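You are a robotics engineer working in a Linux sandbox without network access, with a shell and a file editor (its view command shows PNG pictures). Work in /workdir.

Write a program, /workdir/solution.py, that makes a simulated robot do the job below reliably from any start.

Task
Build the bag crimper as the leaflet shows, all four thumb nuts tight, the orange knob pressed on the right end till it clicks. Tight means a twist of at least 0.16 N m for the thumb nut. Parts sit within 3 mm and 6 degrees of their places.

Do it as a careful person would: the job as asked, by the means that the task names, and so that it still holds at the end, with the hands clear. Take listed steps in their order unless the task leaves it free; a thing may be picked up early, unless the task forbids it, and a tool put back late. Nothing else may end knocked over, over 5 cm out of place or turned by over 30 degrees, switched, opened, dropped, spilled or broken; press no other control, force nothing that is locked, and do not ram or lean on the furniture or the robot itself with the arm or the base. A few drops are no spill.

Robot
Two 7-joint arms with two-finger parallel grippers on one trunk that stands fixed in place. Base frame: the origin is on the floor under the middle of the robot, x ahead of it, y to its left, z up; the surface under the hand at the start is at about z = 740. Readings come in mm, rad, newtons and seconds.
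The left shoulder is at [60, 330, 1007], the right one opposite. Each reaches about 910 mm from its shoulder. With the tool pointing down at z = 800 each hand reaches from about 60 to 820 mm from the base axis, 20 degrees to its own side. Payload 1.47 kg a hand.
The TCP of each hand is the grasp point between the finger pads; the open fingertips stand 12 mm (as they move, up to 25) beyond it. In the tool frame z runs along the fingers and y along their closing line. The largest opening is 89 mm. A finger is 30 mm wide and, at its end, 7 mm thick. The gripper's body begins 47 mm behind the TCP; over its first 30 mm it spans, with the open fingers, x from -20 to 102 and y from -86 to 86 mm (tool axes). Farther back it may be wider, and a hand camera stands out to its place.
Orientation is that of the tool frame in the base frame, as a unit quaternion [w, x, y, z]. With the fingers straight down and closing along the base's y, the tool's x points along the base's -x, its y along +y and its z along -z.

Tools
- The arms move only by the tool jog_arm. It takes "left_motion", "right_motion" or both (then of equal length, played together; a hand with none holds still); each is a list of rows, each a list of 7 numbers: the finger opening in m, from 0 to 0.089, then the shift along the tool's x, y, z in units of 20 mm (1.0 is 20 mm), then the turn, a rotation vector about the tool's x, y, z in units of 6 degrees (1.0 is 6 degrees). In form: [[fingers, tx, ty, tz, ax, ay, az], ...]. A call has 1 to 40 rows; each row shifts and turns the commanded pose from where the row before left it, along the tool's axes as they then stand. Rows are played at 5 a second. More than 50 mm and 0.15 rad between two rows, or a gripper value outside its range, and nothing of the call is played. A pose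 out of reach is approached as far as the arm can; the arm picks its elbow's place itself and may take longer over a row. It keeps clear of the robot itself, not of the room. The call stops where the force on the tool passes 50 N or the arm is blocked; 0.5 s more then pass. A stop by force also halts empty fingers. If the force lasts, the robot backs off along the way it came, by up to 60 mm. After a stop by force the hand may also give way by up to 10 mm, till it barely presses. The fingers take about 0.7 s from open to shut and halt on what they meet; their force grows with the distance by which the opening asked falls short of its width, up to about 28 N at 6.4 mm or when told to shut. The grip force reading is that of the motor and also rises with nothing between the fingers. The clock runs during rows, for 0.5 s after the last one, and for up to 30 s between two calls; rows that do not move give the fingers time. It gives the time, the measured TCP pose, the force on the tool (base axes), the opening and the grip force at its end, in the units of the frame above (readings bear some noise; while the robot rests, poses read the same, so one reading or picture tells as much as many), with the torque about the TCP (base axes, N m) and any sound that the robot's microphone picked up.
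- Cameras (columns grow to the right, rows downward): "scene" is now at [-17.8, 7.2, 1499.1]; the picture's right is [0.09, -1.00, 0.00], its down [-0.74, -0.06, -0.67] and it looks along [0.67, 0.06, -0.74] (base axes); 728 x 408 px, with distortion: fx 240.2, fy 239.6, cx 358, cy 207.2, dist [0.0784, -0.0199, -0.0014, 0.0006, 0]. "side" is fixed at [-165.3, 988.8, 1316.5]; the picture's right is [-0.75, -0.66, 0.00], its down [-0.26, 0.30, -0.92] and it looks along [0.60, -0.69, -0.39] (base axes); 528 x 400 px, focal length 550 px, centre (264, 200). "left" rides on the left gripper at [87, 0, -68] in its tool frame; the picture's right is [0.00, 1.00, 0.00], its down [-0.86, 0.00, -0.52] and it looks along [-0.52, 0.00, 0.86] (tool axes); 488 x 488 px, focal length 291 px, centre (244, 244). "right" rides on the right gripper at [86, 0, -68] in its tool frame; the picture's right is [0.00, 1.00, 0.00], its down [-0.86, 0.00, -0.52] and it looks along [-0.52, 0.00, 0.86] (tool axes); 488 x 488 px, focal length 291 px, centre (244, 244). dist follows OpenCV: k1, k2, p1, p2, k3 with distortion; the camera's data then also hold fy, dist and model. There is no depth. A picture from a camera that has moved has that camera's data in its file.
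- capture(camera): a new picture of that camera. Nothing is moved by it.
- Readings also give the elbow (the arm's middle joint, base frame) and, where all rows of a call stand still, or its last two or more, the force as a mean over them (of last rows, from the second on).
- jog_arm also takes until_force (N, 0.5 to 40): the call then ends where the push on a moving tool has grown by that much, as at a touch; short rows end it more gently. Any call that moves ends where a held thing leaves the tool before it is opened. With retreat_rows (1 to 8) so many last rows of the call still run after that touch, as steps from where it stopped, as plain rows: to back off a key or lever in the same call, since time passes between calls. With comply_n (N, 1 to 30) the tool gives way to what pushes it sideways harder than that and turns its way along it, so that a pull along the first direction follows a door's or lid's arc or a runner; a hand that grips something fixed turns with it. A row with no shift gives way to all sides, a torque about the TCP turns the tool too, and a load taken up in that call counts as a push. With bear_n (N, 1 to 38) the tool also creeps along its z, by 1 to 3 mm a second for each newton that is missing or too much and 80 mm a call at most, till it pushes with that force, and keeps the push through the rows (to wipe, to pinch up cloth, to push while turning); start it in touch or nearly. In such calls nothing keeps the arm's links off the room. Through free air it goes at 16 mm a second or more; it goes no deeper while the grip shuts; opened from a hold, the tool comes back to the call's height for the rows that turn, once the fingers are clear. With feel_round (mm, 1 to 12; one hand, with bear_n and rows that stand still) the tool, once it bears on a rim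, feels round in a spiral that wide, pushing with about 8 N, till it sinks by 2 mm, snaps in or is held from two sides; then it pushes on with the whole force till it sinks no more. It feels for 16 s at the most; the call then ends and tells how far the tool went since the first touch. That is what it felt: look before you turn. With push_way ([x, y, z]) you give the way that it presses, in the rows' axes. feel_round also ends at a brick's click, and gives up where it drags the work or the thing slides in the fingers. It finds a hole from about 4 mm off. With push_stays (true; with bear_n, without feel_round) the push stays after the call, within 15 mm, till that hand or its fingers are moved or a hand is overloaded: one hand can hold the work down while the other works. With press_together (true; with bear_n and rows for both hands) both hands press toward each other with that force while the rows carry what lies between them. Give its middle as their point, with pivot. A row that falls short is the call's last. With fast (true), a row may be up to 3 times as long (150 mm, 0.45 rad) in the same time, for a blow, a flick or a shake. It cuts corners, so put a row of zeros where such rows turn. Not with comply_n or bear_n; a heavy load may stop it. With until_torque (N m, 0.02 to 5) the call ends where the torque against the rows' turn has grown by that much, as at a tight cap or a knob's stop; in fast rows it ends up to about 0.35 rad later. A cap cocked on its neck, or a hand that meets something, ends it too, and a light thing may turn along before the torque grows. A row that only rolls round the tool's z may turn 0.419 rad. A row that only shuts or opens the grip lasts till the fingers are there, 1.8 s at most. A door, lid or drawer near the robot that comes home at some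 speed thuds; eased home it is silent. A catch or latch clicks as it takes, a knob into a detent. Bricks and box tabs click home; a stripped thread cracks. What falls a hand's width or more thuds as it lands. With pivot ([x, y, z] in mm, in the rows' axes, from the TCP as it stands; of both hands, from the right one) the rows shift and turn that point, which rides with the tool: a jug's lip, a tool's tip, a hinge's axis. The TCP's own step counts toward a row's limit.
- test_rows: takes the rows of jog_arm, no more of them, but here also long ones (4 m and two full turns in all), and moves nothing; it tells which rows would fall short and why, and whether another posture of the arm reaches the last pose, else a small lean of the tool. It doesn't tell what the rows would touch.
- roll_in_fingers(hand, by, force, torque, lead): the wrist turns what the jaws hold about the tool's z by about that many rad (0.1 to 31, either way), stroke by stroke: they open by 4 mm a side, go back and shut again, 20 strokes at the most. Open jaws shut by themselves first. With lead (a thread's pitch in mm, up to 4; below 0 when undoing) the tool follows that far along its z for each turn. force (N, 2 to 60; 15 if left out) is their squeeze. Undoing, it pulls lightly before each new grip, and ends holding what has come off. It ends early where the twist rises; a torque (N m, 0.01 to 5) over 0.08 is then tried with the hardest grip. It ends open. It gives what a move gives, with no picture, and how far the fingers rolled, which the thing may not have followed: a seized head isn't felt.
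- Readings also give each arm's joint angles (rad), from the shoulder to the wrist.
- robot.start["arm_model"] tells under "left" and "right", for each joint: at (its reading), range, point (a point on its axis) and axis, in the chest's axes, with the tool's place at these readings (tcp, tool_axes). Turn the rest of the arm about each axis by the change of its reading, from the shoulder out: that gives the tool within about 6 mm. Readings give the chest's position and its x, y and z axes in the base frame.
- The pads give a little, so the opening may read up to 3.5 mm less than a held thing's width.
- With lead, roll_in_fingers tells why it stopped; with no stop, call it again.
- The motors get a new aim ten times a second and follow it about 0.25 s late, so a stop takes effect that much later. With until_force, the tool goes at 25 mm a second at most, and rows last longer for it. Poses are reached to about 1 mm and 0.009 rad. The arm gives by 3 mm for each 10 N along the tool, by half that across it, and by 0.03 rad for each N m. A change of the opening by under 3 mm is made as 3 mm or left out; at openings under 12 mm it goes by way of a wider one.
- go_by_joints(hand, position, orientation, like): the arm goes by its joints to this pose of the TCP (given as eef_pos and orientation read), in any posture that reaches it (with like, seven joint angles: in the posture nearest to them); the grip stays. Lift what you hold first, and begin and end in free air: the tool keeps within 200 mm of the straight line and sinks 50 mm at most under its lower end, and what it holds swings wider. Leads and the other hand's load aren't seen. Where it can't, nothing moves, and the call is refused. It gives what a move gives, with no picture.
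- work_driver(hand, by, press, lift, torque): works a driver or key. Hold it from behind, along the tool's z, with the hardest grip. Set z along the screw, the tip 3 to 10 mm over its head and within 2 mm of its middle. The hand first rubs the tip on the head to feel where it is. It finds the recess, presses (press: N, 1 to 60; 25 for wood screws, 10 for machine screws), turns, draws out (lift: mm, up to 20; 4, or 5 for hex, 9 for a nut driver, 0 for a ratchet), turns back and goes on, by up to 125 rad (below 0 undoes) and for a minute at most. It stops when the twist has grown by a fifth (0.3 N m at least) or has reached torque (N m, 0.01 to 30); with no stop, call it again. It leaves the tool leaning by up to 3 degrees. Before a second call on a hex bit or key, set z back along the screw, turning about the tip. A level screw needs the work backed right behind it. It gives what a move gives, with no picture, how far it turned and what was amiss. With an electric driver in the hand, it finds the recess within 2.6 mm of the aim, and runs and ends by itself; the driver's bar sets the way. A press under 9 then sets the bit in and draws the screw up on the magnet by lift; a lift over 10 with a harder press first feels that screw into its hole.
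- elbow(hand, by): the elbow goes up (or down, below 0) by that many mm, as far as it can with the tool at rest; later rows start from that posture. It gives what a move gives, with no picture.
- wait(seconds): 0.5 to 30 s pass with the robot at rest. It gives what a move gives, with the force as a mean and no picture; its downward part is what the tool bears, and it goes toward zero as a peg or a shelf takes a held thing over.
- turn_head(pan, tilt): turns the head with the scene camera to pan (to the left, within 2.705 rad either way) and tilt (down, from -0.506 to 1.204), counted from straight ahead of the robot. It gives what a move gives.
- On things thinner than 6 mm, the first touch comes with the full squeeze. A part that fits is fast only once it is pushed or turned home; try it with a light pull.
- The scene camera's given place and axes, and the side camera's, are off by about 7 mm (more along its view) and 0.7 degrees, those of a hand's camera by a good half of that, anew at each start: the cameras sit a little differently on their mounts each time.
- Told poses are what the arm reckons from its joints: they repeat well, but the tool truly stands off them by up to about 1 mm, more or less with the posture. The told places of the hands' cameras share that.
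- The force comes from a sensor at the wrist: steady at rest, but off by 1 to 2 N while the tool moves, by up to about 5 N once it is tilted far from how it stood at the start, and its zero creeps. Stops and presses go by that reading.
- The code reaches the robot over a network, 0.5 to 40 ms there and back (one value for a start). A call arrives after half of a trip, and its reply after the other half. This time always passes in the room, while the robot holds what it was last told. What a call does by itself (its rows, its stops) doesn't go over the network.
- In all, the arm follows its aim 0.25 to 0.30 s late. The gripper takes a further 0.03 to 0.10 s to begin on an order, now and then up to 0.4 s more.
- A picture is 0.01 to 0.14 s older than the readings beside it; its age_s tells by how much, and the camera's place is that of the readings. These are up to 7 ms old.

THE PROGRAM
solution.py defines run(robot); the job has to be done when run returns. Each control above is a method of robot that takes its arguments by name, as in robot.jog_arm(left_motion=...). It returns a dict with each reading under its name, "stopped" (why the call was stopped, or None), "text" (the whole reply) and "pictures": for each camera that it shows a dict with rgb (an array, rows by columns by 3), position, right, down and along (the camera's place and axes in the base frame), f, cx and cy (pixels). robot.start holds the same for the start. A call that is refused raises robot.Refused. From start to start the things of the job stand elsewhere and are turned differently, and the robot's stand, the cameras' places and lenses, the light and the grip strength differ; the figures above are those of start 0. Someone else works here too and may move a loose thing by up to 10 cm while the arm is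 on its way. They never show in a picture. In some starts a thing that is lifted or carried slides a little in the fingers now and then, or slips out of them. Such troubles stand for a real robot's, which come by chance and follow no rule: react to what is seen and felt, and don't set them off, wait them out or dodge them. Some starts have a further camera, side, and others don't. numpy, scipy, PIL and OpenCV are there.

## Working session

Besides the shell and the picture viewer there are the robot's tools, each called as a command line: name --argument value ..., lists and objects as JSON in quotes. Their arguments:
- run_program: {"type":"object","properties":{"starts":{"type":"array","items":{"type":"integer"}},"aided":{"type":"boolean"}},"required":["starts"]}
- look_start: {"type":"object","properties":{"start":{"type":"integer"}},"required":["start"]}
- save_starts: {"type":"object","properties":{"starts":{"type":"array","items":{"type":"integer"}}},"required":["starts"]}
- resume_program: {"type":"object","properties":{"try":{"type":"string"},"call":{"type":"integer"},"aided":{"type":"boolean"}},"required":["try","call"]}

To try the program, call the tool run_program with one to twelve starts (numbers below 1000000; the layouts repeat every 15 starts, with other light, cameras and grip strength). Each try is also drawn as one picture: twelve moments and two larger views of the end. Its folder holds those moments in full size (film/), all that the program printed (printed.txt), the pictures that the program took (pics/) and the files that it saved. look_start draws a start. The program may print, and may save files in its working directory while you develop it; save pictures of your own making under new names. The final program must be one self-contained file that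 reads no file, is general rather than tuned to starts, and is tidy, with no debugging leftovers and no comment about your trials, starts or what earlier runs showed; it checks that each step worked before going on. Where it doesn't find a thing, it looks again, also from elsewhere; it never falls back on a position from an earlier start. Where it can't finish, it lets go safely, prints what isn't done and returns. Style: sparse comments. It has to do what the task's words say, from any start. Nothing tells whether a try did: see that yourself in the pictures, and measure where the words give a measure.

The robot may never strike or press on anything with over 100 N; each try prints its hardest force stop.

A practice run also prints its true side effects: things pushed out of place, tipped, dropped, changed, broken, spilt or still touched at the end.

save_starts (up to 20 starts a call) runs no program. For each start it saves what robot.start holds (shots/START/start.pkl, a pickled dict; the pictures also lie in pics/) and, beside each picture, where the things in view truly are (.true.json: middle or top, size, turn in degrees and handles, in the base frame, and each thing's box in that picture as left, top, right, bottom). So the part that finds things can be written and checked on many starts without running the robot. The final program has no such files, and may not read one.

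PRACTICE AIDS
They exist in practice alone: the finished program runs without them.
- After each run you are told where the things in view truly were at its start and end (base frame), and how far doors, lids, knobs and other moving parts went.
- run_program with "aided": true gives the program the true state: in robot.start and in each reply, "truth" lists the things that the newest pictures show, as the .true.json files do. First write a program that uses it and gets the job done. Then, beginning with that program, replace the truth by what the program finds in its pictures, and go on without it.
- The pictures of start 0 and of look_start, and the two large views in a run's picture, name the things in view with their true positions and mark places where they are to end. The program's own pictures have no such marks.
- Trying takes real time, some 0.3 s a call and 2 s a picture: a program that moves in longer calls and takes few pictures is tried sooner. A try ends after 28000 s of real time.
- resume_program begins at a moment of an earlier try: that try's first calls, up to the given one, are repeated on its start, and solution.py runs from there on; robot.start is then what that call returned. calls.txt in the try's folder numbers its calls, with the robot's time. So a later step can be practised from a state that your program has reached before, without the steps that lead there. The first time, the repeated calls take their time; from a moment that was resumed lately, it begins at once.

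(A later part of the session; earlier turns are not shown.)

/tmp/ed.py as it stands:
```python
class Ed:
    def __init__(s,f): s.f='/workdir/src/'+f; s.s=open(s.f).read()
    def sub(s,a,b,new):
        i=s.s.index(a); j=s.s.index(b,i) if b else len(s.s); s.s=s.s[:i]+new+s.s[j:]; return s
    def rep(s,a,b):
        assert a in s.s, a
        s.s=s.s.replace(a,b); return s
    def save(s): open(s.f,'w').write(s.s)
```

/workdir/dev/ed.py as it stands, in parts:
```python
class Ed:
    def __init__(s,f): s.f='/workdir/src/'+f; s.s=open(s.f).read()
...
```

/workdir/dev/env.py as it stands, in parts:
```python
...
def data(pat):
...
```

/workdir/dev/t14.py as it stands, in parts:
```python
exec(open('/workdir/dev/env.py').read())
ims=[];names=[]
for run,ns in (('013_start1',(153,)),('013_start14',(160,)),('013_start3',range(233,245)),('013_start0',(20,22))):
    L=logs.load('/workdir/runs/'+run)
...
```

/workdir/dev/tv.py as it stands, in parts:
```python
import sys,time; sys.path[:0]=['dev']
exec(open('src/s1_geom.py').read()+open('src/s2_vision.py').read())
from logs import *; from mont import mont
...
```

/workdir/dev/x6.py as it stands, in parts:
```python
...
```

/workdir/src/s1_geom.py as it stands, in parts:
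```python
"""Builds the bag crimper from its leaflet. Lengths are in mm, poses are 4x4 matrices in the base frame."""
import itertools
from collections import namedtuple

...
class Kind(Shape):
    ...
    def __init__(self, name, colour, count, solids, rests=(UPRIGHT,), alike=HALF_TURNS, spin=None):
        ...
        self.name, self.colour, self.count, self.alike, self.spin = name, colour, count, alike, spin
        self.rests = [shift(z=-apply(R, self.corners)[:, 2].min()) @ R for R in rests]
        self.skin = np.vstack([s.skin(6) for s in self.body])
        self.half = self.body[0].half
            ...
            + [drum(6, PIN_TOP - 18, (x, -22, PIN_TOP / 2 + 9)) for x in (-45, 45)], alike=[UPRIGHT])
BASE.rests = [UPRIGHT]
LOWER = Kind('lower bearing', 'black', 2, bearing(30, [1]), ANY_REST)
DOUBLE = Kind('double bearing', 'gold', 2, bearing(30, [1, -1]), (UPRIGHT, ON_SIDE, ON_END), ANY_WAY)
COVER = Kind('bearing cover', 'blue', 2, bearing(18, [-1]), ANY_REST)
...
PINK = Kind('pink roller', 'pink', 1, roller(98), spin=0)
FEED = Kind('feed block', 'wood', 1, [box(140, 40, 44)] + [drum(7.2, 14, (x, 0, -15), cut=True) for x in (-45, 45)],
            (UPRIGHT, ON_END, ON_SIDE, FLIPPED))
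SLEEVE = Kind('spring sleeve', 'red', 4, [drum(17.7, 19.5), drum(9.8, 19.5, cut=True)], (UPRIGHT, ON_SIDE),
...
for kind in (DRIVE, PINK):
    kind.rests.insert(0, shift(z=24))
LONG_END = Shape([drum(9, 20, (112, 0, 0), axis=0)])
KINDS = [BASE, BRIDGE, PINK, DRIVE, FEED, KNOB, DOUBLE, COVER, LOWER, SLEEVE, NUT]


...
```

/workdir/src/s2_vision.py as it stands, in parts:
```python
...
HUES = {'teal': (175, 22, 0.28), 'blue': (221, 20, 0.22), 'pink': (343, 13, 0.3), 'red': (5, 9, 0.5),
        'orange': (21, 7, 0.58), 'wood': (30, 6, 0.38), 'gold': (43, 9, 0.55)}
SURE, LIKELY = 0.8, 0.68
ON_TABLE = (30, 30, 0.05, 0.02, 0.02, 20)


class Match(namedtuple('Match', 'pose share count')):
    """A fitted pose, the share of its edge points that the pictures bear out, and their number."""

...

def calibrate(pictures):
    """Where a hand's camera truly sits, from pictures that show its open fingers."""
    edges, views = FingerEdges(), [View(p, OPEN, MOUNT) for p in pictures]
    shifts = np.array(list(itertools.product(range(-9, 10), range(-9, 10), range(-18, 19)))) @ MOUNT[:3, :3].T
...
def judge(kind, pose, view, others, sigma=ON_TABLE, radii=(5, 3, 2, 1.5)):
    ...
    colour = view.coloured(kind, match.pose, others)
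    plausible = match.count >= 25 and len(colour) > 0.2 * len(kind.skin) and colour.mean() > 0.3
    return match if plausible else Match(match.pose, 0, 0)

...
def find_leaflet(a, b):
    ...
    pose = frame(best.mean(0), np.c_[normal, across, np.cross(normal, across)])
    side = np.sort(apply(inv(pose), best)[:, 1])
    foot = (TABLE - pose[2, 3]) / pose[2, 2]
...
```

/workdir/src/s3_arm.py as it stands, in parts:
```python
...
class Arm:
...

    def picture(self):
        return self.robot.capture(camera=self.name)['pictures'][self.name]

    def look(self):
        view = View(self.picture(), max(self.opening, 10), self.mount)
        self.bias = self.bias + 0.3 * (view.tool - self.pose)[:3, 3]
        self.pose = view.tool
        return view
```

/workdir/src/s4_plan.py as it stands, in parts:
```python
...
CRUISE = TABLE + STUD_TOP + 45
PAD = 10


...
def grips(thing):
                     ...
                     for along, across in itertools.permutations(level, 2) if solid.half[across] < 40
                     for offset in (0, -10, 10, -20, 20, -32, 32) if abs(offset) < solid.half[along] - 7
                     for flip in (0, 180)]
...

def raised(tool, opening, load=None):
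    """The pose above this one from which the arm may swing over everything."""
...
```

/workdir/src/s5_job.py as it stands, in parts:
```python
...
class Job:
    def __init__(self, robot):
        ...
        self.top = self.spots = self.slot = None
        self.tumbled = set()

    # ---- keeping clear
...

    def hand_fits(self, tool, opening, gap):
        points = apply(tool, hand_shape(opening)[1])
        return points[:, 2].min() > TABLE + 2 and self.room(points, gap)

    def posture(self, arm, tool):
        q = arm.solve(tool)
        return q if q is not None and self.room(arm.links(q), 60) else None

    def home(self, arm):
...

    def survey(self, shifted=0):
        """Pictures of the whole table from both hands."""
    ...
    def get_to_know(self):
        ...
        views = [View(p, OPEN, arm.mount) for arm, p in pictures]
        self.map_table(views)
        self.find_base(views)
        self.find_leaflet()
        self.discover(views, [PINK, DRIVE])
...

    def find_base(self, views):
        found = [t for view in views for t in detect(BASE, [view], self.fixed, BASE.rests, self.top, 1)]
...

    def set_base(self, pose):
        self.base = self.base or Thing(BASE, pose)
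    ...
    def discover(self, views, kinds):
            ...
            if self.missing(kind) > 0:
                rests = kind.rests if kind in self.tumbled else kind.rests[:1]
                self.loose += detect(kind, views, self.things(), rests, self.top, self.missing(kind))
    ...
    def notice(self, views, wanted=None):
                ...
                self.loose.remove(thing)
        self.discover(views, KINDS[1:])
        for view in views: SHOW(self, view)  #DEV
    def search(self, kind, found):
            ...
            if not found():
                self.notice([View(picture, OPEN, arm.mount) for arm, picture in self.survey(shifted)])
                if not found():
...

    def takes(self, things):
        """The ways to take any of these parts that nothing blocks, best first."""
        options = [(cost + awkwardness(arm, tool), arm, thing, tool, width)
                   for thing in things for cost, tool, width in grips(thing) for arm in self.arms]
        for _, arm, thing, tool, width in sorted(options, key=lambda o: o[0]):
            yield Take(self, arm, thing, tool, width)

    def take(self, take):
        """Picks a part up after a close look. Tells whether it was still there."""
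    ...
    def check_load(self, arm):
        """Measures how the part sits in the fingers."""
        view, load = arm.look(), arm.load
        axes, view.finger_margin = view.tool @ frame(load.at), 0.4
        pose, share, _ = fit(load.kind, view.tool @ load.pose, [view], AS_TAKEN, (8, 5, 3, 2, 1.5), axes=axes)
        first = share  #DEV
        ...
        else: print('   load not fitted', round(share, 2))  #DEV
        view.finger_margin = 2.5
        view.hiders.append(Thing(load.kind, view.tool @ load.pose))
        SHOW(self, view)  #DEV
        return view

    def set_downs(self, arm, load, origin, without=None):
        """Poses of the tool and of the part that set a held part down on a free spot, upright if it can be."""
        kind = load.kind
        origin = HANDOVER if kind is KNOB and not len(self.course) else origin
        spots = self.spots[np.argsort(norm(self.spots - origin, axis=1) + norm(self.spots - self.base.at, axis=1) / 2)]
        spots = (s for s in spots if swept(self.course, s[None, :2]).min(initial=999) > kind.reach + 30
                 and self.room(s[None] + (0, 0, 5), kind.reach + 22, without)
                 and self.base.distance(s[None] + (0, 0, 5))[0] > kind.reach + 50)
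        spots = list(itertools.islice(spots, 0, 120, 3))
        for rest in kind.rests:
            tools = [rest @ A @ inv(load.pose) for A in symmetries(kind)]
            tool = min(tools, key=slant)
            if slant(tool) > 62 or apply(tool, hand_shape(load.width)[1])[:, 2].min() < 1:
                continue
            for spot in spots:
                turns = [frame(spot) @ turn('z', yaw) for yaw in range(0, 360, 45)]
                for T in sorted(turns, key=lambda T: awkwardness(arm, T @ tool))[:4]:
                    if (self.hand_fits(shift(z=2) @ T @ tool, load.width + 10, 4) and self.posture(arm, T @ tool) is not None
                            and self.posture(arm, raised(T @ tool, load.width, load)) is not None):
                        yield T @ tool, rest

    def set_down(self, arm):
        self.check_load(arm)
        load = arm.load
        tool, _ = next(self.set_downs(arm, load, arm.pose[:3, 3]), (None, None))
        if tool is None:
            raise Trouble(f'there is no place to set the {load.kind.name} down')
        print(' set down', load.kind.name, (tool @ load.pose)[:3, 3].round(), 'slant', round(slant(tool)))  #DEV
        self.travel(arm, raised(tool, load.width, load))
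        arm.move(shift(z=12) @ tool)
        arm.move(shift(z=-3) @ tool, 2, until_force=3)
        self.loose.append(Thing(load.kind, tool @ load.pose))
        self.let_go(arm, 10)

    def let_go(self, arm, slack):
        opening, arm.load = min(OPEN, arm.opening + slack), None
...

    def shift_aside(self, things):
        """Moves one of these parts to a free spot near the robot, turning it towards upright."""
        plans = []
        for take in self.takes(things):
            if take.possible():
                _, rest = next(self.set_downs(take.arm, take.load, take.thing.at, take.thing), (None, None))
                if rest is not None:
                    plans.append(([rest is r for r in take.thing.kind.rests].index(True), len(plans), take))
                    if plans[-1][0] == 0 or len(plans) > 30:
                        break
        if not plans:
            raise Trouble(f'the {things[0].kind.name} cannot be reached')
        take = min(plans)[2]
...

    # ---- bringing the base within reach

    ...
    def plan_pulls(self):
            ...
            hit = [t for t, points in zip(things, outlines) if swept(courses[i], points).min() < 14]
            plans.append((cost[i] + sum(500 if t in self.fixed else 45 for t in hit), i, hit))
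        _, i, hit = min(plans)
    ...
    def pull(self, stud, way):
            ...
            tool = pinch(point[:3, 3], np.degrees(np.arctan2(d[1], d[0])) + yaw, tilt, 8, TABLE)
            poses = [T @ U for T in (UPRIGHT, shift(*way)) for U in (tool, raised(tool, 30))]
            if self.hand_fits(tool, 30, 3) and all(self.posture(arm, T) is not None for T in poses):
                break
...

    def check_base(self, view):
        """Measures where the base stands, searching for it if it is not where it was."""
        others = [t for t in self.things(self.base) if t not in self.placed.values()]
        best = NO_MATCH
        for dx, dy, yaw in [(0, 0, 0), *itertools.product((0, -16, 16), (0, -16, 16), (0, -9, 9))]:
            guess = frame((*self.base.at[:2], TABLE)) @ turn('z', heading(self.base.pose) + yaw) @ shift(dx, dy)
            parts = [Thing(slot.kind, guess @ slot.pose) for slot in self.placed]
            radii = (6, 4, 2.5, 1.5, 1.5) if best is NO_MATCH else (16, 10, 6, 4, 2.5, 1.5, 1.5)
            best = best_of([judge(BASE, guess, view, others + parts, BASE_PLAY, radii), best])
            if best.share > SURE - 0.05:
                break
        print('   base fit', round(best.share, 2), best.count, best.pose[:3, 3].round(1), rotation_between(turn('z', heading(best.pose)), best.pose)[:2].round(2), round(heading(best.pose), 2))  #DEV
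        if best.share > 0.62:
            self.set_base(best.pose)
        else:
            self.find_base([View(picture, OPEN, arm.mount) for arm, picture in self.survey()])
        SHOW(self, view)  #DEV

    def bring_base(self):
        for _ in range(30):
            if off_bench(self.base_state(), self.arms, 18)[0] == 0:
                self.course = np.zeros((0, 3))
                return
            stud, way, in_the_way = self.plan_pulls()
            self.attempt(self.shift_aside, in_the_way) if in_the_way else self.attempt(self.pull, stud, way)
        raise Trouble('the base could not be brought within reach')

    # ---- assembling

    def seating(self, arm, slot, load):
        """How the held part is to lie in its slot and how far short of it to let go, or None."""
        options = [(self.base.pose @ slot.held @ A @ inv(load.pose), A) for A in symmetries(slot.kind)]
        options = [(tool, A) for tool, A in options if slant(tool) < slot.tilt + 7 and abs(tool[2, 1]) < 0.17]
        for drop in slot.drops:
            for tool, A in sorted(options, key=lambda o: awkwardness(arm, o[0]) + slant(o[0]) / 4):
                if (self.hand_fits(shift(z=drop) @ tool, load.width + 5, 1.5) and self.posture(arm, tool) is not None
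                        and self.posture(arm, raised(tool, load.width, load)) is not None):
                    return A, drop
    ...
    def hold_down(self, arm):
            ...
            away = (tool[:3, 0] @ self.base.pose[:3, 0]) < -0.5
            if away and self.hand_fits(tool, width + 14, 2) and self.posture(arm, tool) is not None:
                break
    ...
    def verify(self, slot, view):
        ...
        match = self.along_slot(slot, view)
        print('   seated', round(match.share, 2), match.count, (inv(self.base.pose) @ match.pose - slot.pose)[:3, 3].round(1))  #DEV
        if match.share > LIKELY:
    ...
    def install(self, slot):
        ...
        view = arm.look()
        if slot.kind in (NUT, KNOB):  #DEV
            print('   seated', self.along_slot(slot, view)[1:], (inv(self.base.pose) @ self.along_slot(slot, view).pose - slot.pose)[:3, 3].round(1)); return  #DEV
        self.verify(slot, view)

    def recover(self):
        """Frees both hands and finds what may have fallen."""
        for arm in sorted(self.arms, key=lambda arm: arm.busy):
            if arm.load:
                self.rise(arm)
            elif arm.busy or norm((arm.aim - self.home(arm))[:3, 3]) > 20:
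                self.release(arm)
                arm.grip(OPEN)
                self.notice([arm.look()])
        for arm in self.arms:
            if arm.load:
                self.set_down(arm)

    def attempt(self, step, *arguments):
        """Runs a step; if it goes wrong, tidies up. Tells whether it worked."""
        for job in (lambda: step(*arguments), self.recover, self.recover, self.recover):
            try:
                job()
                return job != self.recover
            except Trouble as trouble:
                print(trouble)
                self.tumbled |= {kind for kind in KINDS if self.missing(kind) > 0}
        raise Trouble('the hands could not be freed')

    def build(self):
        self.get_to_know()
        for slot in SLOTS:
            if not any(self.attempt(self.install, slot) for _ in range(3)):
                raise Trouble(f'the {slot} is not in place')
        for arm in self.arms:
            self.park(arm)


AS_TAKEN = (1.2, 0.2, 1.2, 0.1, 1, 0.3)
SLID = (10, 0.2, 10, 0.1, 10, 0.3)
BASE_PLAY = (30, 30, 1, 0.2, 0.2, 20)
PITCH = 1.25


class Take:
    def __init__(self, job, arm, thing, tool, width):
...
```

View /workdir/pics/v.png

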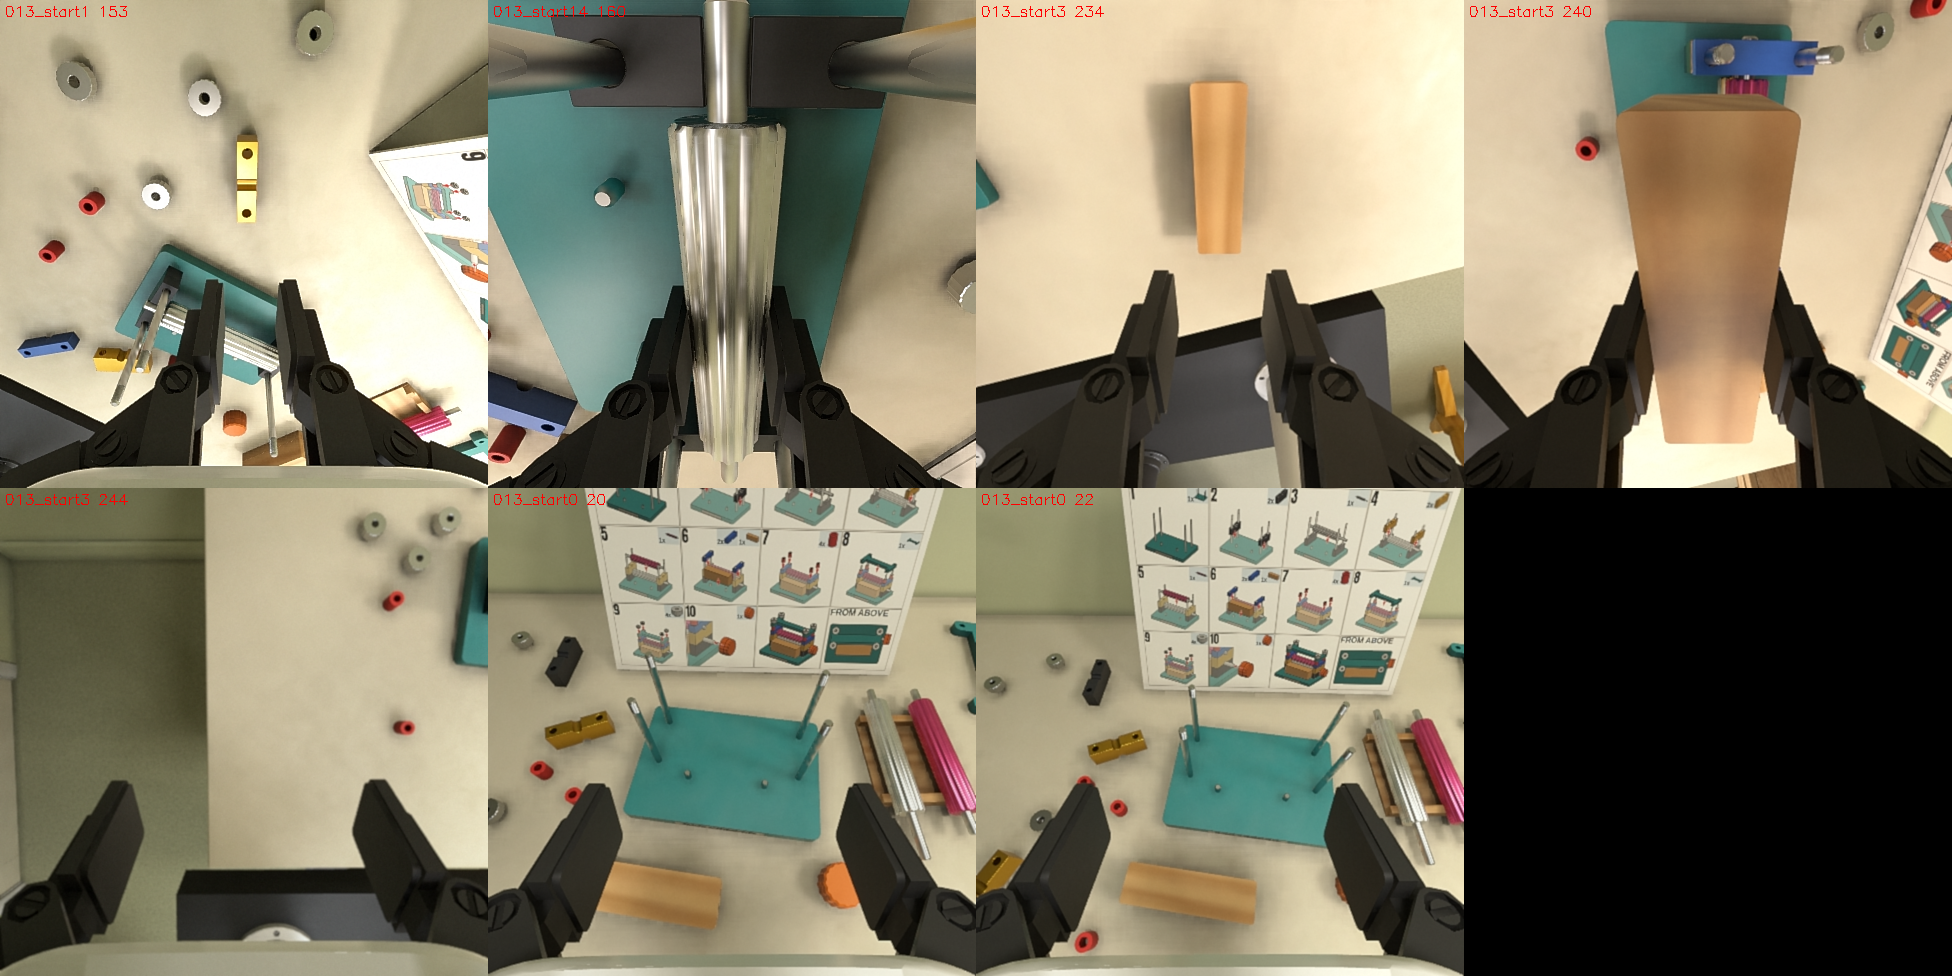

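```bash
cd /workdir && cat > dev/t15.py <<'EOF'
exec(open('/workdir/dev/env.py').read())
ims=[]
for s in (0,1,2,3,5,14):
    D=data(f'013_start{s}')[:2]; a,b=[view_of(d) for d in D]
    t=find_leaflet(a,b); P=t.pose; foot=(TABLE-P[2,3])/P[2,2]
    g=np.stack(np.meshgrid([0],np.arange(240,-240,-1),np.arange(foot+330,foot-30,-1),indexing='ij'),-1)[0].swapaxes(0,1)
    im=cv2.remap(b.image,np.float32(b.project(apply(P,g))),None,cv2.INTER_LINEAR)
    row=im[200:300].mean((0,2)); d=np.abs(np.diff(row,1)); 
    print(s,[240-i for i in range(1,478) if d[i]>2.5 and d[i]>=d[i-1] and d[i]>d[i+1] and (i<70 or i>410)])
    ims.append(np.uint8(im))
mont(ims,3,'/workdir/pics/v.png')
for d in data('013_start1')+data('013_start3'):
    v=view_of(d); v.mask('gold')
    for n,p in d['loose']:
        if n=='double bearing':
            pts=apply(p,DOUBLE.skin*.9); se=v.sees(pts)
            if se.mean()>.9 and v.coloured(DOUBLE,p).mean()<0.6:
                pixels = v.image[::4, ::4].reshape(-1, 3); table = np.median(pixels[pixels.sum(1) >= np.percentile(pixels.sum(1), 65)], 0)
                hsv=cv2.cvtColor(np.float32(cv2.GaussianBlur(v.image,(0,0),.8)/table*[1,.92,.8]),cv2.COLOR_RGB2HSV); x,y=np.int32(v.project(pts[se])).T
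                print(d['run'],d['n'],v.coloured(DOUBLE,p).mean().round(2),np.percentile(hsv[y,x],(20,50,80),axis=0).T.round(2).tolist(),table)
EOF
python dev/t15.py | cut -c1-220
```

```text
 leaflet 207 254 [ 912. -113.  849.] [ 0.87 -0.01 -0.5 ] [-203. -200.  194.  195.] 221.41854397850193
 0 [208, 200, 190, -180, -185, -193, -202, -205, -208, -216]
 leaflet 269 331 [ 865. -140.  865.] [ 0.86 -0.01 -0.51] [-189. -189.  203.  206.] 238.3196219881601
 1 [219, 210, 208, 201, 180, 175, 171, -171, -179, -188, -191, -194, -202]
 leaflet 89 121 [ 915. -182.  860.] [ 0.86 -0.03 -0.5 ] [-209. -199.  185.  197.] 223.6873179225864
 2 [210, 201, 195, 192, 188, 171, -175, -177, -180, -182, -185, -191, -194, -200, -203, -205, -213]
 leaflet 270 324 [ 856. -217.  859.] [ 0.87 -0.04 -0.49] [-191. -185.  206.  207.] 230.6155268601827
 3 [222, 213, 204, 199, 183, 179, 175, -176, -184, -187, -190, -198]
 leaflet 126 175 [900.  -6. 850.] [ 0.87  0.05 -0.49] [-183. -183.  209.  210.] 220.59839536446052
 5 [224, 216, 214, 209, 206, 201, 186, 177, 173, -175, -184, -188, -190, -198]
 leaflet 135 175 [ 862. -238.  868.] [ 0.86 -0.01 -0.51] [-184. -184.  205.  205.] 242.5273994791014
 14 [221, 218, 210, 208, 205, 203, 200, 196, 190, 180, 176, 173, 171, -172, -176, -179, -184, -188, -190, -198]
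 013_start1 91 0.28 [[37.0, 51.03, 53.89], [0.37, 0.47, 0.65], [0.61, 1.29, 1.3]] [189. 179. 150.]
 013_start1 153 0.22 [[40.07, 47.97, 53.16], [0.3, 0.35, 0.6], [0.63, 0.92, 1.01]] [251. 238. 204.]
 013_start1 162 0.0 [[37.01, 37.57, 38.11], [0.21, 0.21, 0.22], [0.83, 0.85, 0.88]] [227. 216. 184.]
```

View /workdir/pics/v.png

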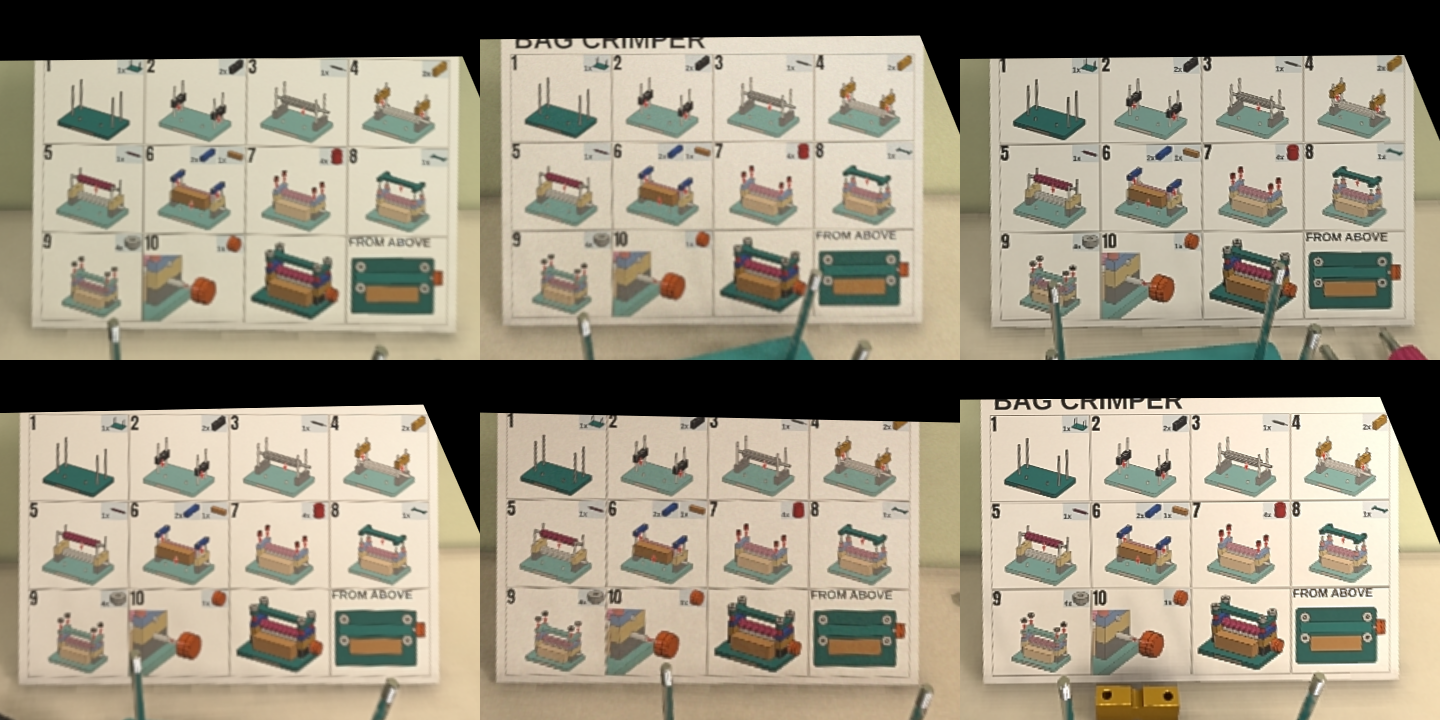

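```bash
cd /workdir && cat > /tmp/e.py <<'EOF'
from ed import Ed
e=Ed('s1_geom.py')
e.rep("import itertools\n","import copy\nimport itertools\n")
e.rep("""        self.rests = [shift(z=-apply(R, self.corners)[:, 2].min()) @ R for R in rests]
""","""        self.rests = [shift(z=-min(0, apply(R, self.corners)[:, 2].min())) @ R for R in rests]
        self.lies = list(self.rests)
""")
e.rep("BASE.rests = [UPRIGHT]\n","")
e.rep("    kind.rests.insert(0, shift(z=24))","    kind.lies.insert(0, shift(z=24))")
e.rep("[box(140, 40, 44)] + [drum(7.2, 14, (x, 0, -15), cut=True) for x in (-45, 45)],\n            (UPRIGHT","[box(140, 40, 44, fillet=4)]\n            + [drum(7.2, 14, (x, 0, -15), cut=True) for x in (-45, 45)], (UPRIGHT")
e.rep("""KINDS = [BASE, BRIDGE, PINK, DRIVE, FEED, KNOB, DOUBLE, COVER, LOWER, SLEEVE, NUT]
""",'''KINDS = [BRIDGE, PINK, DRIVE, FEED, KNOB, DOUBLE, COVER, LOWER, SLEEVE, NUT]


class Assembly(Kind):
    """The base as it looks with the parts in these slots on it."""

    def __init__(self, slots):
        super().__init__('base', 'teal', 1, BASE.solids, alike=[UPRIGHT])
        self.parts = [Thing(BASE, UPRIGHT)] + [Thing(slot.kind, slot.pose) for slot in slots]
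        self.skin = BASE.body[0].skin(6)
        for part in self.parts[1:]:
            self.skin = self.skin[part.distance(self.skin) > 12]

    def outline(self, eye):
        points, tangents = [], []
        for part in self.parts:
            P, T = part.kind.outline(apply(inv(part.pose), eye))
            points.append(apply(part.pose, P))
            tangents.append(T @ part.pose[:3, :3].T)
        points, tangents = np.vstack(points), np.vstack(tangents)
        seen = ~np.any([part.hides(points, eye, -0.15) for part in self.parts], 0)
        return points[seen], tangents[seen]
''')
e.save()

e=Ed('s2_vision.py')
e.rep("'gold': (43, 9, 0.55)","'gold': (47, 12, 0.5)")
e.rep("ON_TABLE = (30, 30, 0.05, 0.02, 0.02, 20)\n","""ON_TABLE = (30, 30, 0.05, 0.02, 0.02, 20)
BASE_PLAY = (30, 30, 1, 0.2, 0.2, 20)
AS_TAKEN = (1.2, 0.2, 1.2, 0.1, 1, 0.3)
SLID = (10, 0.2, 10, 0.1, 10, 0.3)
""")
e.rep('''def calibrate(pictures):
    """Where a hand's camera truly sits, from pictures that show its open fingers."""
    edges, views = FingerEdges(), [View(p, OPEN, MOUNT) for p in pictures]''','''def calibrate(views):
    """Where a hand's camera truly sits, from pictures that show its open fingers."""
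    edges, views = FingerEdges(), [copy.copy(view) for view in views]''')
e.rep("""    plausible = match.count >= 25 and len(colour) > 0.2 * len(kind.skin) and colour.mean() > 0.3
    return match if plausible else Match(match.pose, 0, 0)""","""    shows = match.count >= 25 and len(colour) > 0.2 * len(kind.skin)
    return match if shows and colour.mean() > (0.12 if match.share > 0.88 else 0.3) else Match(match.pose, 0, 0)""")
e.sub("    side = np.sort(apply(inv(pose), best)[:, 1])","", '''    side, foot = apply(inv(pose), best)[:, 1], (TABLE - pose[2, 3]) / pose[2, 2]
    right, left = min(side.min() - 16, side.max() - 400), max(side.max() + 16, side.min() + 400)
    print('leaflet', len(best), pose[:3, 3].round(), normal.round(2), round(right), round(left))  #DEV
    return Thing(Shape([span(-4, 200, right, left, foot - 5, foot + 400)]), pose)
''')
e.save()

e=Ed('s3_arm.py')
e.sub("    def picture(self):","",'''    def look(self):
        view = View(self.robot.capture(camera=self.name)['pictures'][self.name], max(self.opening, 10), self.mount)
        self.bias = self.bias + 0.3 * (view.tool - self.pose)[:3, 3]
        self.pose = view.tool
        if self.load:
            view.hiders.append(Thing(self.load.kind, view.tool @ self.load.pose))
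        return view
''')
e.save()

e=Ed('s4_plan.py')
e.rep("PAD = 10\n","PAD, PITCH = 10, 1.25\n")
e.rep('''def raised(tool''','''def landings(load):
    """The rests, best first, that a held part can be let go in, each with the tool's pose over the floor."""
    for rank, rest in enumerate(load.kind.rests):
        tool = min((rest @ A @ inv(load.pose) for A in symmetries(load.kind)), key=slant)
        drop = max(0, 2 - apply(tool, hand_shape(load.width)[1])[:, 2].min())
        if slant(tool) < 68 and abs(tool[2, 1]) < 0.17 and drop < 11:
            yield rank, shift(z=drop) @ tool


def raised(tool''')
e.save()

e=Ed('s5_job.py')
e.rep("""        self.tumbled = set()
""","""        self.tumbled, self.stuck, self.base_lost = set(), set(), False
""")
e.sub("    def survey(self","        self.map_table(views)",'''    def sweep(self, arm, shifted=0):
        """Pictures of this arm's half of the table."""
        outer, inner = (370, 90) if arm.side > 0 else (-490, -200)
        if arm.asked != OPEN and not arm.load:
            arm.grip(OPEN)
        for x, y, tilt in ((400, outer, 28), (400, inner, 28), (640, inner, 40), (640, outer, 40)):
            self.travel(arm, viewpoint(x, y + shifted, 1110, shifted / 4, tilt))
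            yield arm.look()

    def survey(self, shifted=0):
        return [view for arm in self.arms for view in self.sweep(arm, shifted)]

    def get_to_know(self):
        views = []
        for arm in self.arms:
            own = list(self.sweep(arm))
            arm.mount = calibrate(own)
            print('mount', (inv(MOUNT) @ arm.mount)[:3, 3].round(1), rotation_between(np.eye(4), inv(MOUNT) @ arm.mount).round(2))  #DEV
            for view in own:
                view.place(view.tool @ arm.mount)
            views += own
''')
e.rep("""        self.find_base(views)
        self.find_leaflet()""","""        self.find_base(views)
        self.find_leaflet()""")
e.sub("    def find_base(self","    def set_base",'''    def find_base(self, views=None):
        kind = Assembly(self.placed)
        for shifted in (0, 80, -80):
            views = views or self.survey(shifted)
            found = [t for view in views for t in detect(kind, [view], self.fixed, kind.rests, self.top, 1)]
            if found:
                self.set_base(best_of(fit(kind, t.pose, views, ON_TABLE, (6, 4, 3)) for t in found).pose)
                self.base_lost = False
                return
            views = None
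        raise Trouble('the base was not found')

''')
e.rep("rests = kind.rests if kind in self.tumbled else kind.rests[:1]","rests = kind.lies if kind in self.tumbled else kind.lies[:1]")
e.rep("self.discover(views, KINDS[1:])","self.discover(views, KINDS)")
e.rep("self.notice([View(picture, OPEN, arm.mount) for arm, picture in self.survey(shifted)])","self.notice(self.survey(shifted))")
e.rep("""        view, load = arm.look(), arm.load
        axes,""","""        view, load = arm.look(), arm.load
        hider = view.hiders.pop()
        axes,""")
e.rep("""        view.finger_margin = 2.5
        view.hiders.append(Thing(load.kind, view.tool @ load.pose))
""","""        hider.pose, view.finger_margin = view.tool @ load.pose, 2.5
        view.hiders.append(hider)
""")
e.sub("    def set_downs(self","    def let_go",'''    def set_downs(self, arm, load, origin, without=None):
        """Poses of the tool that set a held part down on a free spot near `origin`, upright if it can be."""
        kind = load.kind
        origin = HANDOVER if kind is KNOB and not len(self.course) else origin
        spots = self.spots[np.argsort(norm(self.spots - origin, axis=1) + norm(self.spots - self.base.at, axis=1) / 2)]
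        spots = (s for s in spots if swept(self.course, s[None, :2]).min(initial=999) > kind.reach + 30
                 and self.room(s[None] + (0, 0, 5), kind.reach + 22, without)
                 and self.base.distance(s[None] + (0, 0, 5))[0] > kind.reach + 50)
        spots = list(itertools.islice(spots, 0, 150, 3))
        for rank, tool in landings(load):
            for spot in spots:
                poses = [frame(spot) @ turn('z', yaw) @ tool for yaw in range(0, 360, 45)]
                for pose in sorted(poses, key=lambda pose: awkwardness(arm, pose))[:4]:
                    if (self.hand_fits(shift(z=2) @ pose, min(OPEN, load.width + 10), 4, without)
                            and self.reaches(arm, pose, load.width, load)):
                        yield rank, pose

    def set_down(self, arm):
        self.check_load(arm)
        load = arm.load
        _, tool = next(self.set_downs(arm, load, arm.pose[:3, 3]), (None, None))
        if tool is None:
            raise Trouble(f'there is no place to set the {load.kind.name} down')
        print(' set down', load.kind.name, (tool @ load.pose)[:3, 3].round(), (tool @ load.pose)[2, :3].round(), 'slant', round(slant(tool)))  #DEV
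        self.travel(arm, raised(tool, load.width, load))
        arm.move(shift(z=12) @ tool)
        arm.move(shift(z=-2) @ tool, 2, until_force=3)
        thing = Thing(load.kind, tool @ load.pose)
        thing.pose[2, 3] -= apply(thing.pose, load.kind.corners)[:, 2].min() - TABLE
        self.loose.append(thing)
        self.let_go(arm, 10)

''')
e.sub("    def shift_aside(self","    # ---- bringing",'''    def shift_aside(self, things):
        """Moves one of these parts to a free spot near the robot, turning it towards upright."""
        takes = [(rank, take) for take in self.takes(things) for rank, _ in itertools.islice(landings(take.load), 1)]
        for rank, take in sorted(takes, key=lambda t: t[0]):
            if take.possible() and next(self.set_downs(take.arm, take.load, take.thing.at, take.thing), [None])[0] == rank:
                if self.take(take):
                    self.set_down(take.arm)
                return
        self.stuck.update(things)
        raise Trouble(f'the {things[0].kind.name} cannot be reached')

''')
e.rep("""    def hand_fits(self, tool, opening, gap):
        points = apply(tool, hand_shape(opening)[1])
        return points[:, 2].min() > TABLE + 2 and self.room(points, gap)

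    def posture(self, arm, tool):
        q = arm.solve(tool)
        return q if q is not None and self.room(arm.links(q), 60) else None
""",'''    def hand_fits(self, tool, opening, gap, without=None):
        points = apply(tool, hand_shape(opening)[1])
        return points[:, 2].min() > TABLE + 2 and self.room(points, gap, without)

    def reaches(self, arm, tool, opening, load=None):
        """Whether the arm can take this pose and rise from it, with its links clear."""
        postures = (arm.solve(pose) for pose in (tool, raised(tool, opening, load)))
        return all(q is not None and self.room(arm.links(q), 60) for q in postures)
''')
e.rep("sum(500 if t in self.fixed else 45 for t in hit)","sum(500 if t in self.fixed or t in self.stuck else 45 for t in hit)")
e.rep("""            poses = [T @ U for T in (UPRIGHT, shift(*way)) for U in (tool, raised(tool, 30))]
            if self.hand_fits(tool, 30, 3) and all(self.posture(arm, T) is not None for T in poses):""","""            if self.hand_fits(tool, 30, 3) and self.reaches(arm, tool, 30) and self.reaches(arm, shift(*way) @ tool, 30):""")
e.sub("    def check_base(self","    # ---- assembling",'''    def check_base(self, view):
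        """Measures where the base stands, if enough of it shows."""
        kind, best = Assembly(self.placed), NO_MATCH
        others = [t for t in self.things(self.base) if t not in self.placed.values()]
        if len(view.outline(kind, self.base.pose, others)[0]) < 50:
            print('   base hidden')  #DEV
            return
        for dx, dy, yaw in [(0, 0, 0), *itertools.product((0, -16, 16), (0, -16, 16), (0, -9, 9))]:
            guess = frame((*self.base.at[:2], TABLE)) @ turn('z', heading(self.base.pose) + yaw) @ shift(dx, dy)
            radii = (6, 4, 2.5, 1.5, 1.5) if best is NO_MATCH else (16, 10, 6, 4, 2.5, 1.5, 1.5)
            best = best_of([fit(kind, guess, [view], BASE_PLAY, radii, others), best])
            if best.share > LIKELY:
                break
        print('   base fit', round(best.share, 2), best.count, best.pose[:3, 3].round(1), rotation_between(turn('z', heading(best.pose)), best.pose)[:2].round(2), round(heading(best.pose), 2))  #DEV
        SHOW(self, view)  #DEV
        if best.share < 0.55:
            self.base_lost = True
            raise Trouble('the base is not where it was')
        self.set_base(best.pose)

    def bring_base(self):
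        for _ in range(20):
            if off_bench(self.base_state(), self.arms, 18)[0] == 0:
                self.course = np.zeros((0, 3))
                return
            stud, way, in_the_way = self.plan_pulls()
            if in_the_way:
                self.shift_aside(in_the_way)
            else:
                self.pull(stud, way)
        raise Trouble('the base could not be brought within reach')

''')
e.rep("""                if (self.hand_fits(shift(z=drop) @ tool, load.width + 5, 1.5) and self.posture(arm, tool) is not None
                        and self.posture(arm, raised(tool, load.width, load)) is not None):""","""                if self.hand_fits(shift(z=drop) @ tool, load.width + 5, 1.5) and self.reaches(arm, tool, load.width, load):""")
e.rep("self.hand_fits(tool, width + 14, 2) and self.posture(arm, tool) is not None","self.hand_fits(tool, width + 14, 2) and self.reaches(arm, tool, width)")
e.rep("match.count, (inv(self.base.pose) @ match.pose - slot.pose)[:3, 3].round(1))  #DEV","match.count, match.count and (inv(self.base.pose) @ match.pose - slot.pose)[:3, 3].round(1))  #DEV")
e.sub("        if slot.kind in (NUT, KNOB):  #DEV","        self.verify(slot, view)","""        if slot.kind in (NUT, KNOB): m = self.along_slot(slot, view); print('   seated', m[1:], m.count and (inv(self.base.pose) @ m.pose - slot.pose)[:3, 3].round(1)); return  #DEV
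""")
e.sub("    def recover(self","",'''    def recover(self):
        """Frees both hands and finds what may have moved or fallen."""
        self.tumbled |= {kind for kind in KINDS if self.missing(kind) > 0}
        for arm in sorted(self.arms, key=lambda arm: arm.busy):
            if arm.load:
                self.rise(arm)
            elif arm.busy or norm((arm.aim - self.home(arm))[:3, 3]) > 20:
                self.release(arm)
                arm.grip(OPEN)
                self.notice([arm.look()])
        if self.base_lost:
            self.find_base()
        for arm in self.arms:
            if arm.load:
                self.set_down(arm)

    def persist(self, step, *arguments):
        """Runs a step, and again after tidying up as often as it goes wrong, within limits."""
        for failures in range(12):
            try:
                if failures:
                    self.recover()
                return step(*arguments)
            except Trouble as trouble:
                print(trouble)
        raise Trouble('giving up')

    def build(self):
        self.get_to_know()
        for slot in SLOTS:
            self.persist(self.install, slot)
        for arm in self.arms:
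            self.park(arm)


class Take:
    def __init__(self, job, arm, thing, tool, width):
        self.job, self.arm, self.thing, self.tool, self.width = job, arm, thing, tool, width
        self.load = Thing(thing.kind, inv(tool) @ thing.pose, width)

    def possible(self):
        return (self.job.opening_for(self.tool, self.width) is not None
                and self.job.reaches(self.arm, self.tool, self.width, self.load))


def run(robot):
    job = Job(robot)
    try:
        job.build()
    except Trouble as trouble:
        print('Not done:', trouble)
''')
e.save()
EOF
PYTHONPATH=dev python /tmp/e.py && grep -n "posture(" src/*.py; cat > dev/t16.py <<'EOF'
exec(open('/workdir/dev/env.py').read())
# regrasp feasibility
for kind in KINDS:
    for r,rest in enumerate(kind.rests):
        th=Thing(kind,shift(500,0,TABLE)@rest); out={}
        for cost,tool,w in grips(th):
            if apply(tool,hand_shape(min(OPEN,w+9))[1])[:,2].min()<TABLE+2: continue
            load=Thing(kind,inv(tool)@th.pose,w)
            for rank,t in itertools.islice(landings(load),1):
                drop=apply(t@load.pose,kind.corners)[:,2].min()
                if rank not in out or cost<out[rank][0]: out[rank]=(round(cost,1),round(slant(tool)),round(slant(t)),round(float(w)),round(drop,1))
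        if r: print(kind.name,r,{k:tuple(map(float,out[k])) for k in sorted(out)[:1]})
EOF
python dev/t16.py
```

```text
 feed block 1 {0: (2.0, 30.0, 60.0, 40.0, 0.0)}
 feed block 2 {1: (2.0, 30.0, 60.0, 44.0, 0.0)}
 feed block 3 {1: (2.0, 30.0, 60.0, 40.0, -0.0)}
 knob 1 {0: (2.0, 30.0, 60.0, 40.0, 8.7)}
 knob 2 {1: (2.0, 30.0, 60.0, 40.0, 3.3)}
 double bearing 1 {0: (5.0, 30.0, 60.0, 76.0, 10.8)}
 double bearing 2 {0: (2.0, 30.0, 60.0, 18.0, 5.4)}
 bearing cover 1 {0: (7.0, 60.0, 30.0, 76.0, 8.8)}
 bearing cover 2 {0: (4.0, 60.0, 30.0, 18.0, 9.4)}
 bearing cover 3 {1: (7.0, 60.0, 30.0, 76.0, 8.8)}
 lower bearing 1 {0: (5.0, 30.0, 60.0, 76.0, 10.8)}
 lower bearing 2 {0: (2.0, 30.0, 60.0, 18.0, 5.4)}
 lower bearing 3 {1: (7.0, 60.0, 30.0, 76.0, 9.3)}
 spring sleeve 1 {0: (4.0, 60.0, 30.0, 18.0, 8.0)}
 thumb nut 1 {1: (0.0, 0.0, 0.0, 11.0, 0.0)}
 thumb nut 2 {1: (4.0, 60.0, 30.0, 27.0, 4.1)}
```

```bash
cd /workdir && cat > /tmp/e.py <<'EOF'
from ed import Ed
e=Ed('s4_plan.py')
e.rep("if abs(offset) < solid.half[along] - 7","if abs(offset) <= max(0, solid.half[along] - 8)")
e.rep('''def landings(load):
    """The rests, best first, that a held part can be let go in, each with the tool's pose over the floor."""''','''def landings(load):
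    """The rests that a held part can be let go in, best first: rank, drop and the tool's pose over the floor."""''')
e.rep("yield rank, shift(z=drop) @ tool","yield rank, drop, shift(z=drop) @ tool")
e.save()
e=Ed('s5_job.py')
e.rep("for rank, tool in landings(load):","for rank, _, tool in landings(load):")
e.rep("""        takes = [(rank, take) for take in self.takes(things) for rank, _ in itertools.islice(landings(take.load), 1)]
        for rank, take in sorted(takes, key=lambda t: t[0]):""","""        takes = [(rank, take.cost + drop / 2, take) for take in self.takes(things)
                 for rank, drop, _ in itertools.islice(landings(take.load), 1)]
        for rank, _, take in sorted(takes, key=lambda t: t[:2]):""")
e.sub("    def takes(self","    def take(self",'''    def takes(self, things):
        """The ways to take any of these parts, best first."""
        return sorted((Take(self, arm, thing, *grip) for thing in things for grip in grips(thing) for arm in self.arms),
                      key=lambda take: take.cost)

''')
e.rep("""    def __init__(self, job, arm, thing, tool, width):
        self.job, self.arm, self.thing, self.tool, self.width = job, arm, thing, tool, width
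""","""    def __init__(self, job, arm, thing, cost, tool, width):
        self.job, self.arm, self.thing, self.tool, self.width = job, arm, thing, tool, width
        self.cost = cost + awkwardness(arm, tool)
""")
e.save()
EOF
PYTHONPATH=dev python /tmp/e.py && sed -i 's/for rank,t in/for rank,_,t in/' dev/t16.py && python dev/t16.py | grep nut; cat > dev/t17.py <<'EOF'
exec(open('/workdir/dev/env.py').read())
S={str(s):s for s in SLOTS}
for run in ('013_start3','013_start14','013_start5'):
  rows=[]
  for d in data(run):
    if len(d['placed'])<2 or not d['load']: continue
    v=view_of(d)
    if d['load']: v.hiders.append(Thing(KIND[d['load'][0]],v.tool@d['load'][1]))
    if norm((v.tool-d['base'])[:2,3])>120: continue
    t=time.time(); k=Assembly([S[s] for s in d['placed']]); oth=[Thing(KIND[n],p) for n,p in d['loose']]
    m=fit(k,d['base'],[v],BASE_PLAY,(6,4,2.5,1.5,1.5),oth); t=time.time()-t
    m0=fit(BASE,d['base'],[v],BASE_PLAY,(6,4,2.5,1.5,1.5),oth+[Thing(S[s].kind,d['base']@S[s].pose) for s in d['placed']])
    print(run[4:],d['n'],d['load'][0][:8],round(v.tool[2,3]),'asm',round(m.share,2),m.count,(m.pose-d['base'])[:3,3].round(1),round(heading(m.pose)-heading(d['base']),2),'| base',round(m0.share,2),m0.count,(m0.pose-d['base'])[:3,3].round(1),round(t,2))
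EOF
python dev/t17.py | awk 'NR<=34'
```

```text
 thumb nut 1 {0: (4.0, 60.0, 30.0, 27.0, 7.5)}
 thumb nut 2 {1: (4.0, 60.0, 30.0, 27.0, 4.1)}
 start3 130 long axl 954 asm 0.84 295 [-1.5 -0.2 -0.5] -0.1 | base 0.85 221 [-1.5 -0.3 -0.6] 0.05
 start3 132 long axl 824 asm 0.75 186 [0.6 0.4 0.4] -0.03 | base 0.83 132 [0.5 0.4 0.5] 0.04
 start3 134 long axl 802 asm 0.75 153 [ 0.   0.  -0.2] -0.27 | base 0.83 89 [-0.   0.1  0. ] 0.04
 start3 146 double b 960 asm 0.76 752 [ 0.5  0.1 -1.4] -0.28 | base 0.85 336 [-0.1  0.3 -1.1] 0.06
 start3 148 double b 924 asm 0.74 591 [ 0.4  0.6 -0.7] -0.19 | base 0.89 250 [-0.   0.9 -0.5] 0.06
 start3 162 double b 959 asm 0.79 785 [-0.3  0.1 -0.3] 0.3 | base 0.82 292 [-0.6  0.1 -0.3] 0.07
 start3 164 double b 924 asm 0.76 593 [ 0.3  0.1 -0.6] 0.13 | base 0.8 220 [-0.   0.1 -0.6] 0.06
 start3 178 pink rol 955 asm 0.81 248 [-0.3 -0.   0.5] -0.55 | base 0.81 181 [-0.5 -0.6  0.2] 0.06
 start3 180 pink rol 854 asm 0.64 208 [0.5 0.6 0.3] -0.09 | base 0.84 134 [0.5 0.6 0.3] 0.05
 start3 182 pink rol 832 asm 0.7 173 [ 0.2 -0.5 -0. ] 0.04 | base 0.83 107 [ 0.2 -0.5  0. ] 0.06
 start3 184 pink rol 832 asm 0.63 187 [ 0.   0.5 -0.1] -0.05 | base 0.84 102 [ 0.   0.6 -0.1] 0.05
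 start3 196 bearing  953 asm 0.83 806 [-0.1  0.8 -1.7] 0.33 | base 0.89 244 [-0.   0.6 -1.2] 0.09
 start3 198 bearing  917 asm 0.82 526 [ 0.  -0.  -0.4] -0.05 | base 0.94 144 [ 0.  -0.  -0.1] 0.08
 start3 224 bearing  954 asm 0.81 829 [-0.5 -0.1 -0.2] -0.05 | base 0.86 243 [-0.4 -0.3 -0.3] 0.09
 start3 226 bearing  916 asm 0.81 549 [ 0.1  0.5 -0.2] -0.06 | base 0.96 137 [ 0.   0.3 -0.5] 0.08
 start3 240 feed blo 976 asm 0.72 403 [ 0.4 -0.9  0.6] -0.3 | base 0.96 136 [ 0.5 -0.6  0.4] 0.08
 start3 295 feed blo 975 asm 0.75 399 [ 1.1 -0.7  0.2] -0.23 | base 0.87 136 [ 0.7 -0.5  0.4] 0.08
 start3 349 feed blo 975 asm 0.78 402 [ 0.4 -0.8  0.7] -0.43 | base 0.96 136 [ 0.5 -0.7  0.5] 0.08
 start14 156 long axl 955 asm 0.94 314 [ 0.1 -0.1  0.4] -0.1 | base 0.95 254 [ 0.1 -0.1  0.5] 0.05
 start14 158 long axl 823 asm 0.84 226 [-0.7  0.3 -0.2] -0.13 | base 0.9 160 [-0.6  0.3 -0.1] 0.04
 start14 160 long axl 802 asm 0.65 206 [-0.3  0.1  0. ] -0.01 | base 0.78 119 [-0.6  0.  -0.2] 0.04
 start5 106 long axl 955 asm 0.88 317 [-0.2  2.   0.7] 0.07 | base 0.9 251 [-0.2  2.   0.7] 0.05
 start5 108 long axl 825 asm 0.82 239 [-0.4 -0.7  0.1] 0.04 | base 0.86 169 [-0.5 -0.6  0. ] 0.04
 start5 110 long axl 802 asm 0.77 213 [-0.1 -0.2 -0.2] 0.12 | base 0.78 130 [-0.3 -0.3 -0.1] 0.05
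 start5 121 double b 960 asm 0.81 738 [ 0.7 -1.2  0.2] -0.12 | base 0.94 330 [ 0.8 -1.   0.1] 0.07
 start5 123 double b 923 asm 0.79 564 [ 0.4 -0.5  0.4] 0.25 | base 0.88 242 [ 0.1 -0.2 -0.1] 0.06
 start5 150 double b 960 asm 0.86 737 [-1.6 -0.2 -0.1] -0.01 | base 0.87 275 [-1.1 -0.5  0.4] 0.08
 start5 152 double b 923 asm 0.85 540 [0.5 0.1 0.4] 0.05 | base 0.94 221 [ 0.6 -0.   0.2] 0.06
 start5 168 double b 961 asm 0.88 761 [ 0.3  0.4 -0.5] -0.09 | base 0.9 283 [ 0.8  0.  -0. ] 0.07
 start5 181 double b 961 asm 0.88 767 [ 0.2  0.5 -0.4] -0.01 | base 0.91 282 [0.7 0.1 0.2] 0.07
 start5 183 double b 923 asm 0.9 561 [-0.6  0.2  0.1] -0.09 | base 0.87 219 [-0.4  0.1 -0. ] 0.06
 start5 196 pink rol 955 asm 0.86 279 [-1.   1.7  0.5] -0.21 | base 0.89 211 [-0.9  2.   0.7] 0.07
 start5 198 pink rol 855 asm 0.72 286 [-0.6 -1.  -0.9] -0.06 | base 0.72 206 [-0.7 -0.6 -1. ] 0.06
 start5 200 pink rol 833 asm 0.71 222 [ 0.2 -0.5  0.6] 0.07 | base 0.78 139 [ 0.2 -0.3  0.6] 0.06
```

```bash
cd /workdir && cat > /tmp/e.py <<'EOF'
from ed import Ed
Ed('s5_job.py').rep("""            if best.share > LIKELY:
                break
        print('   base fit'""","""            if best.share > 0.6:
                break
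        print('   base fit'""").rep("if best.share < 0.55:\n            self.base_lost","if best.share < 0.5:\n            self.base_lost").save()
EOF
PYTHONPATH=dev python /tmp/e.py && python build.py dev/x6.py && python dev/replay.py 013_start3 dev/x6.py | tail -5 | cut -c1-150
```

```text
1566 lines
[182]    load 0.88 0.88 change [ 0.   0.  -0.5] [ 0.  -0.4 -0. ] open 28.8
[182]    base fit 0.7 173 [526.  -11.4 740.1] [ 0.01 -0.08] -96.59
[182]    roller off -0.9
[184] REPLAY DIVERGED at 184 capture jog_arm
[184] END sim 338.2 real 22 cpu 22
```

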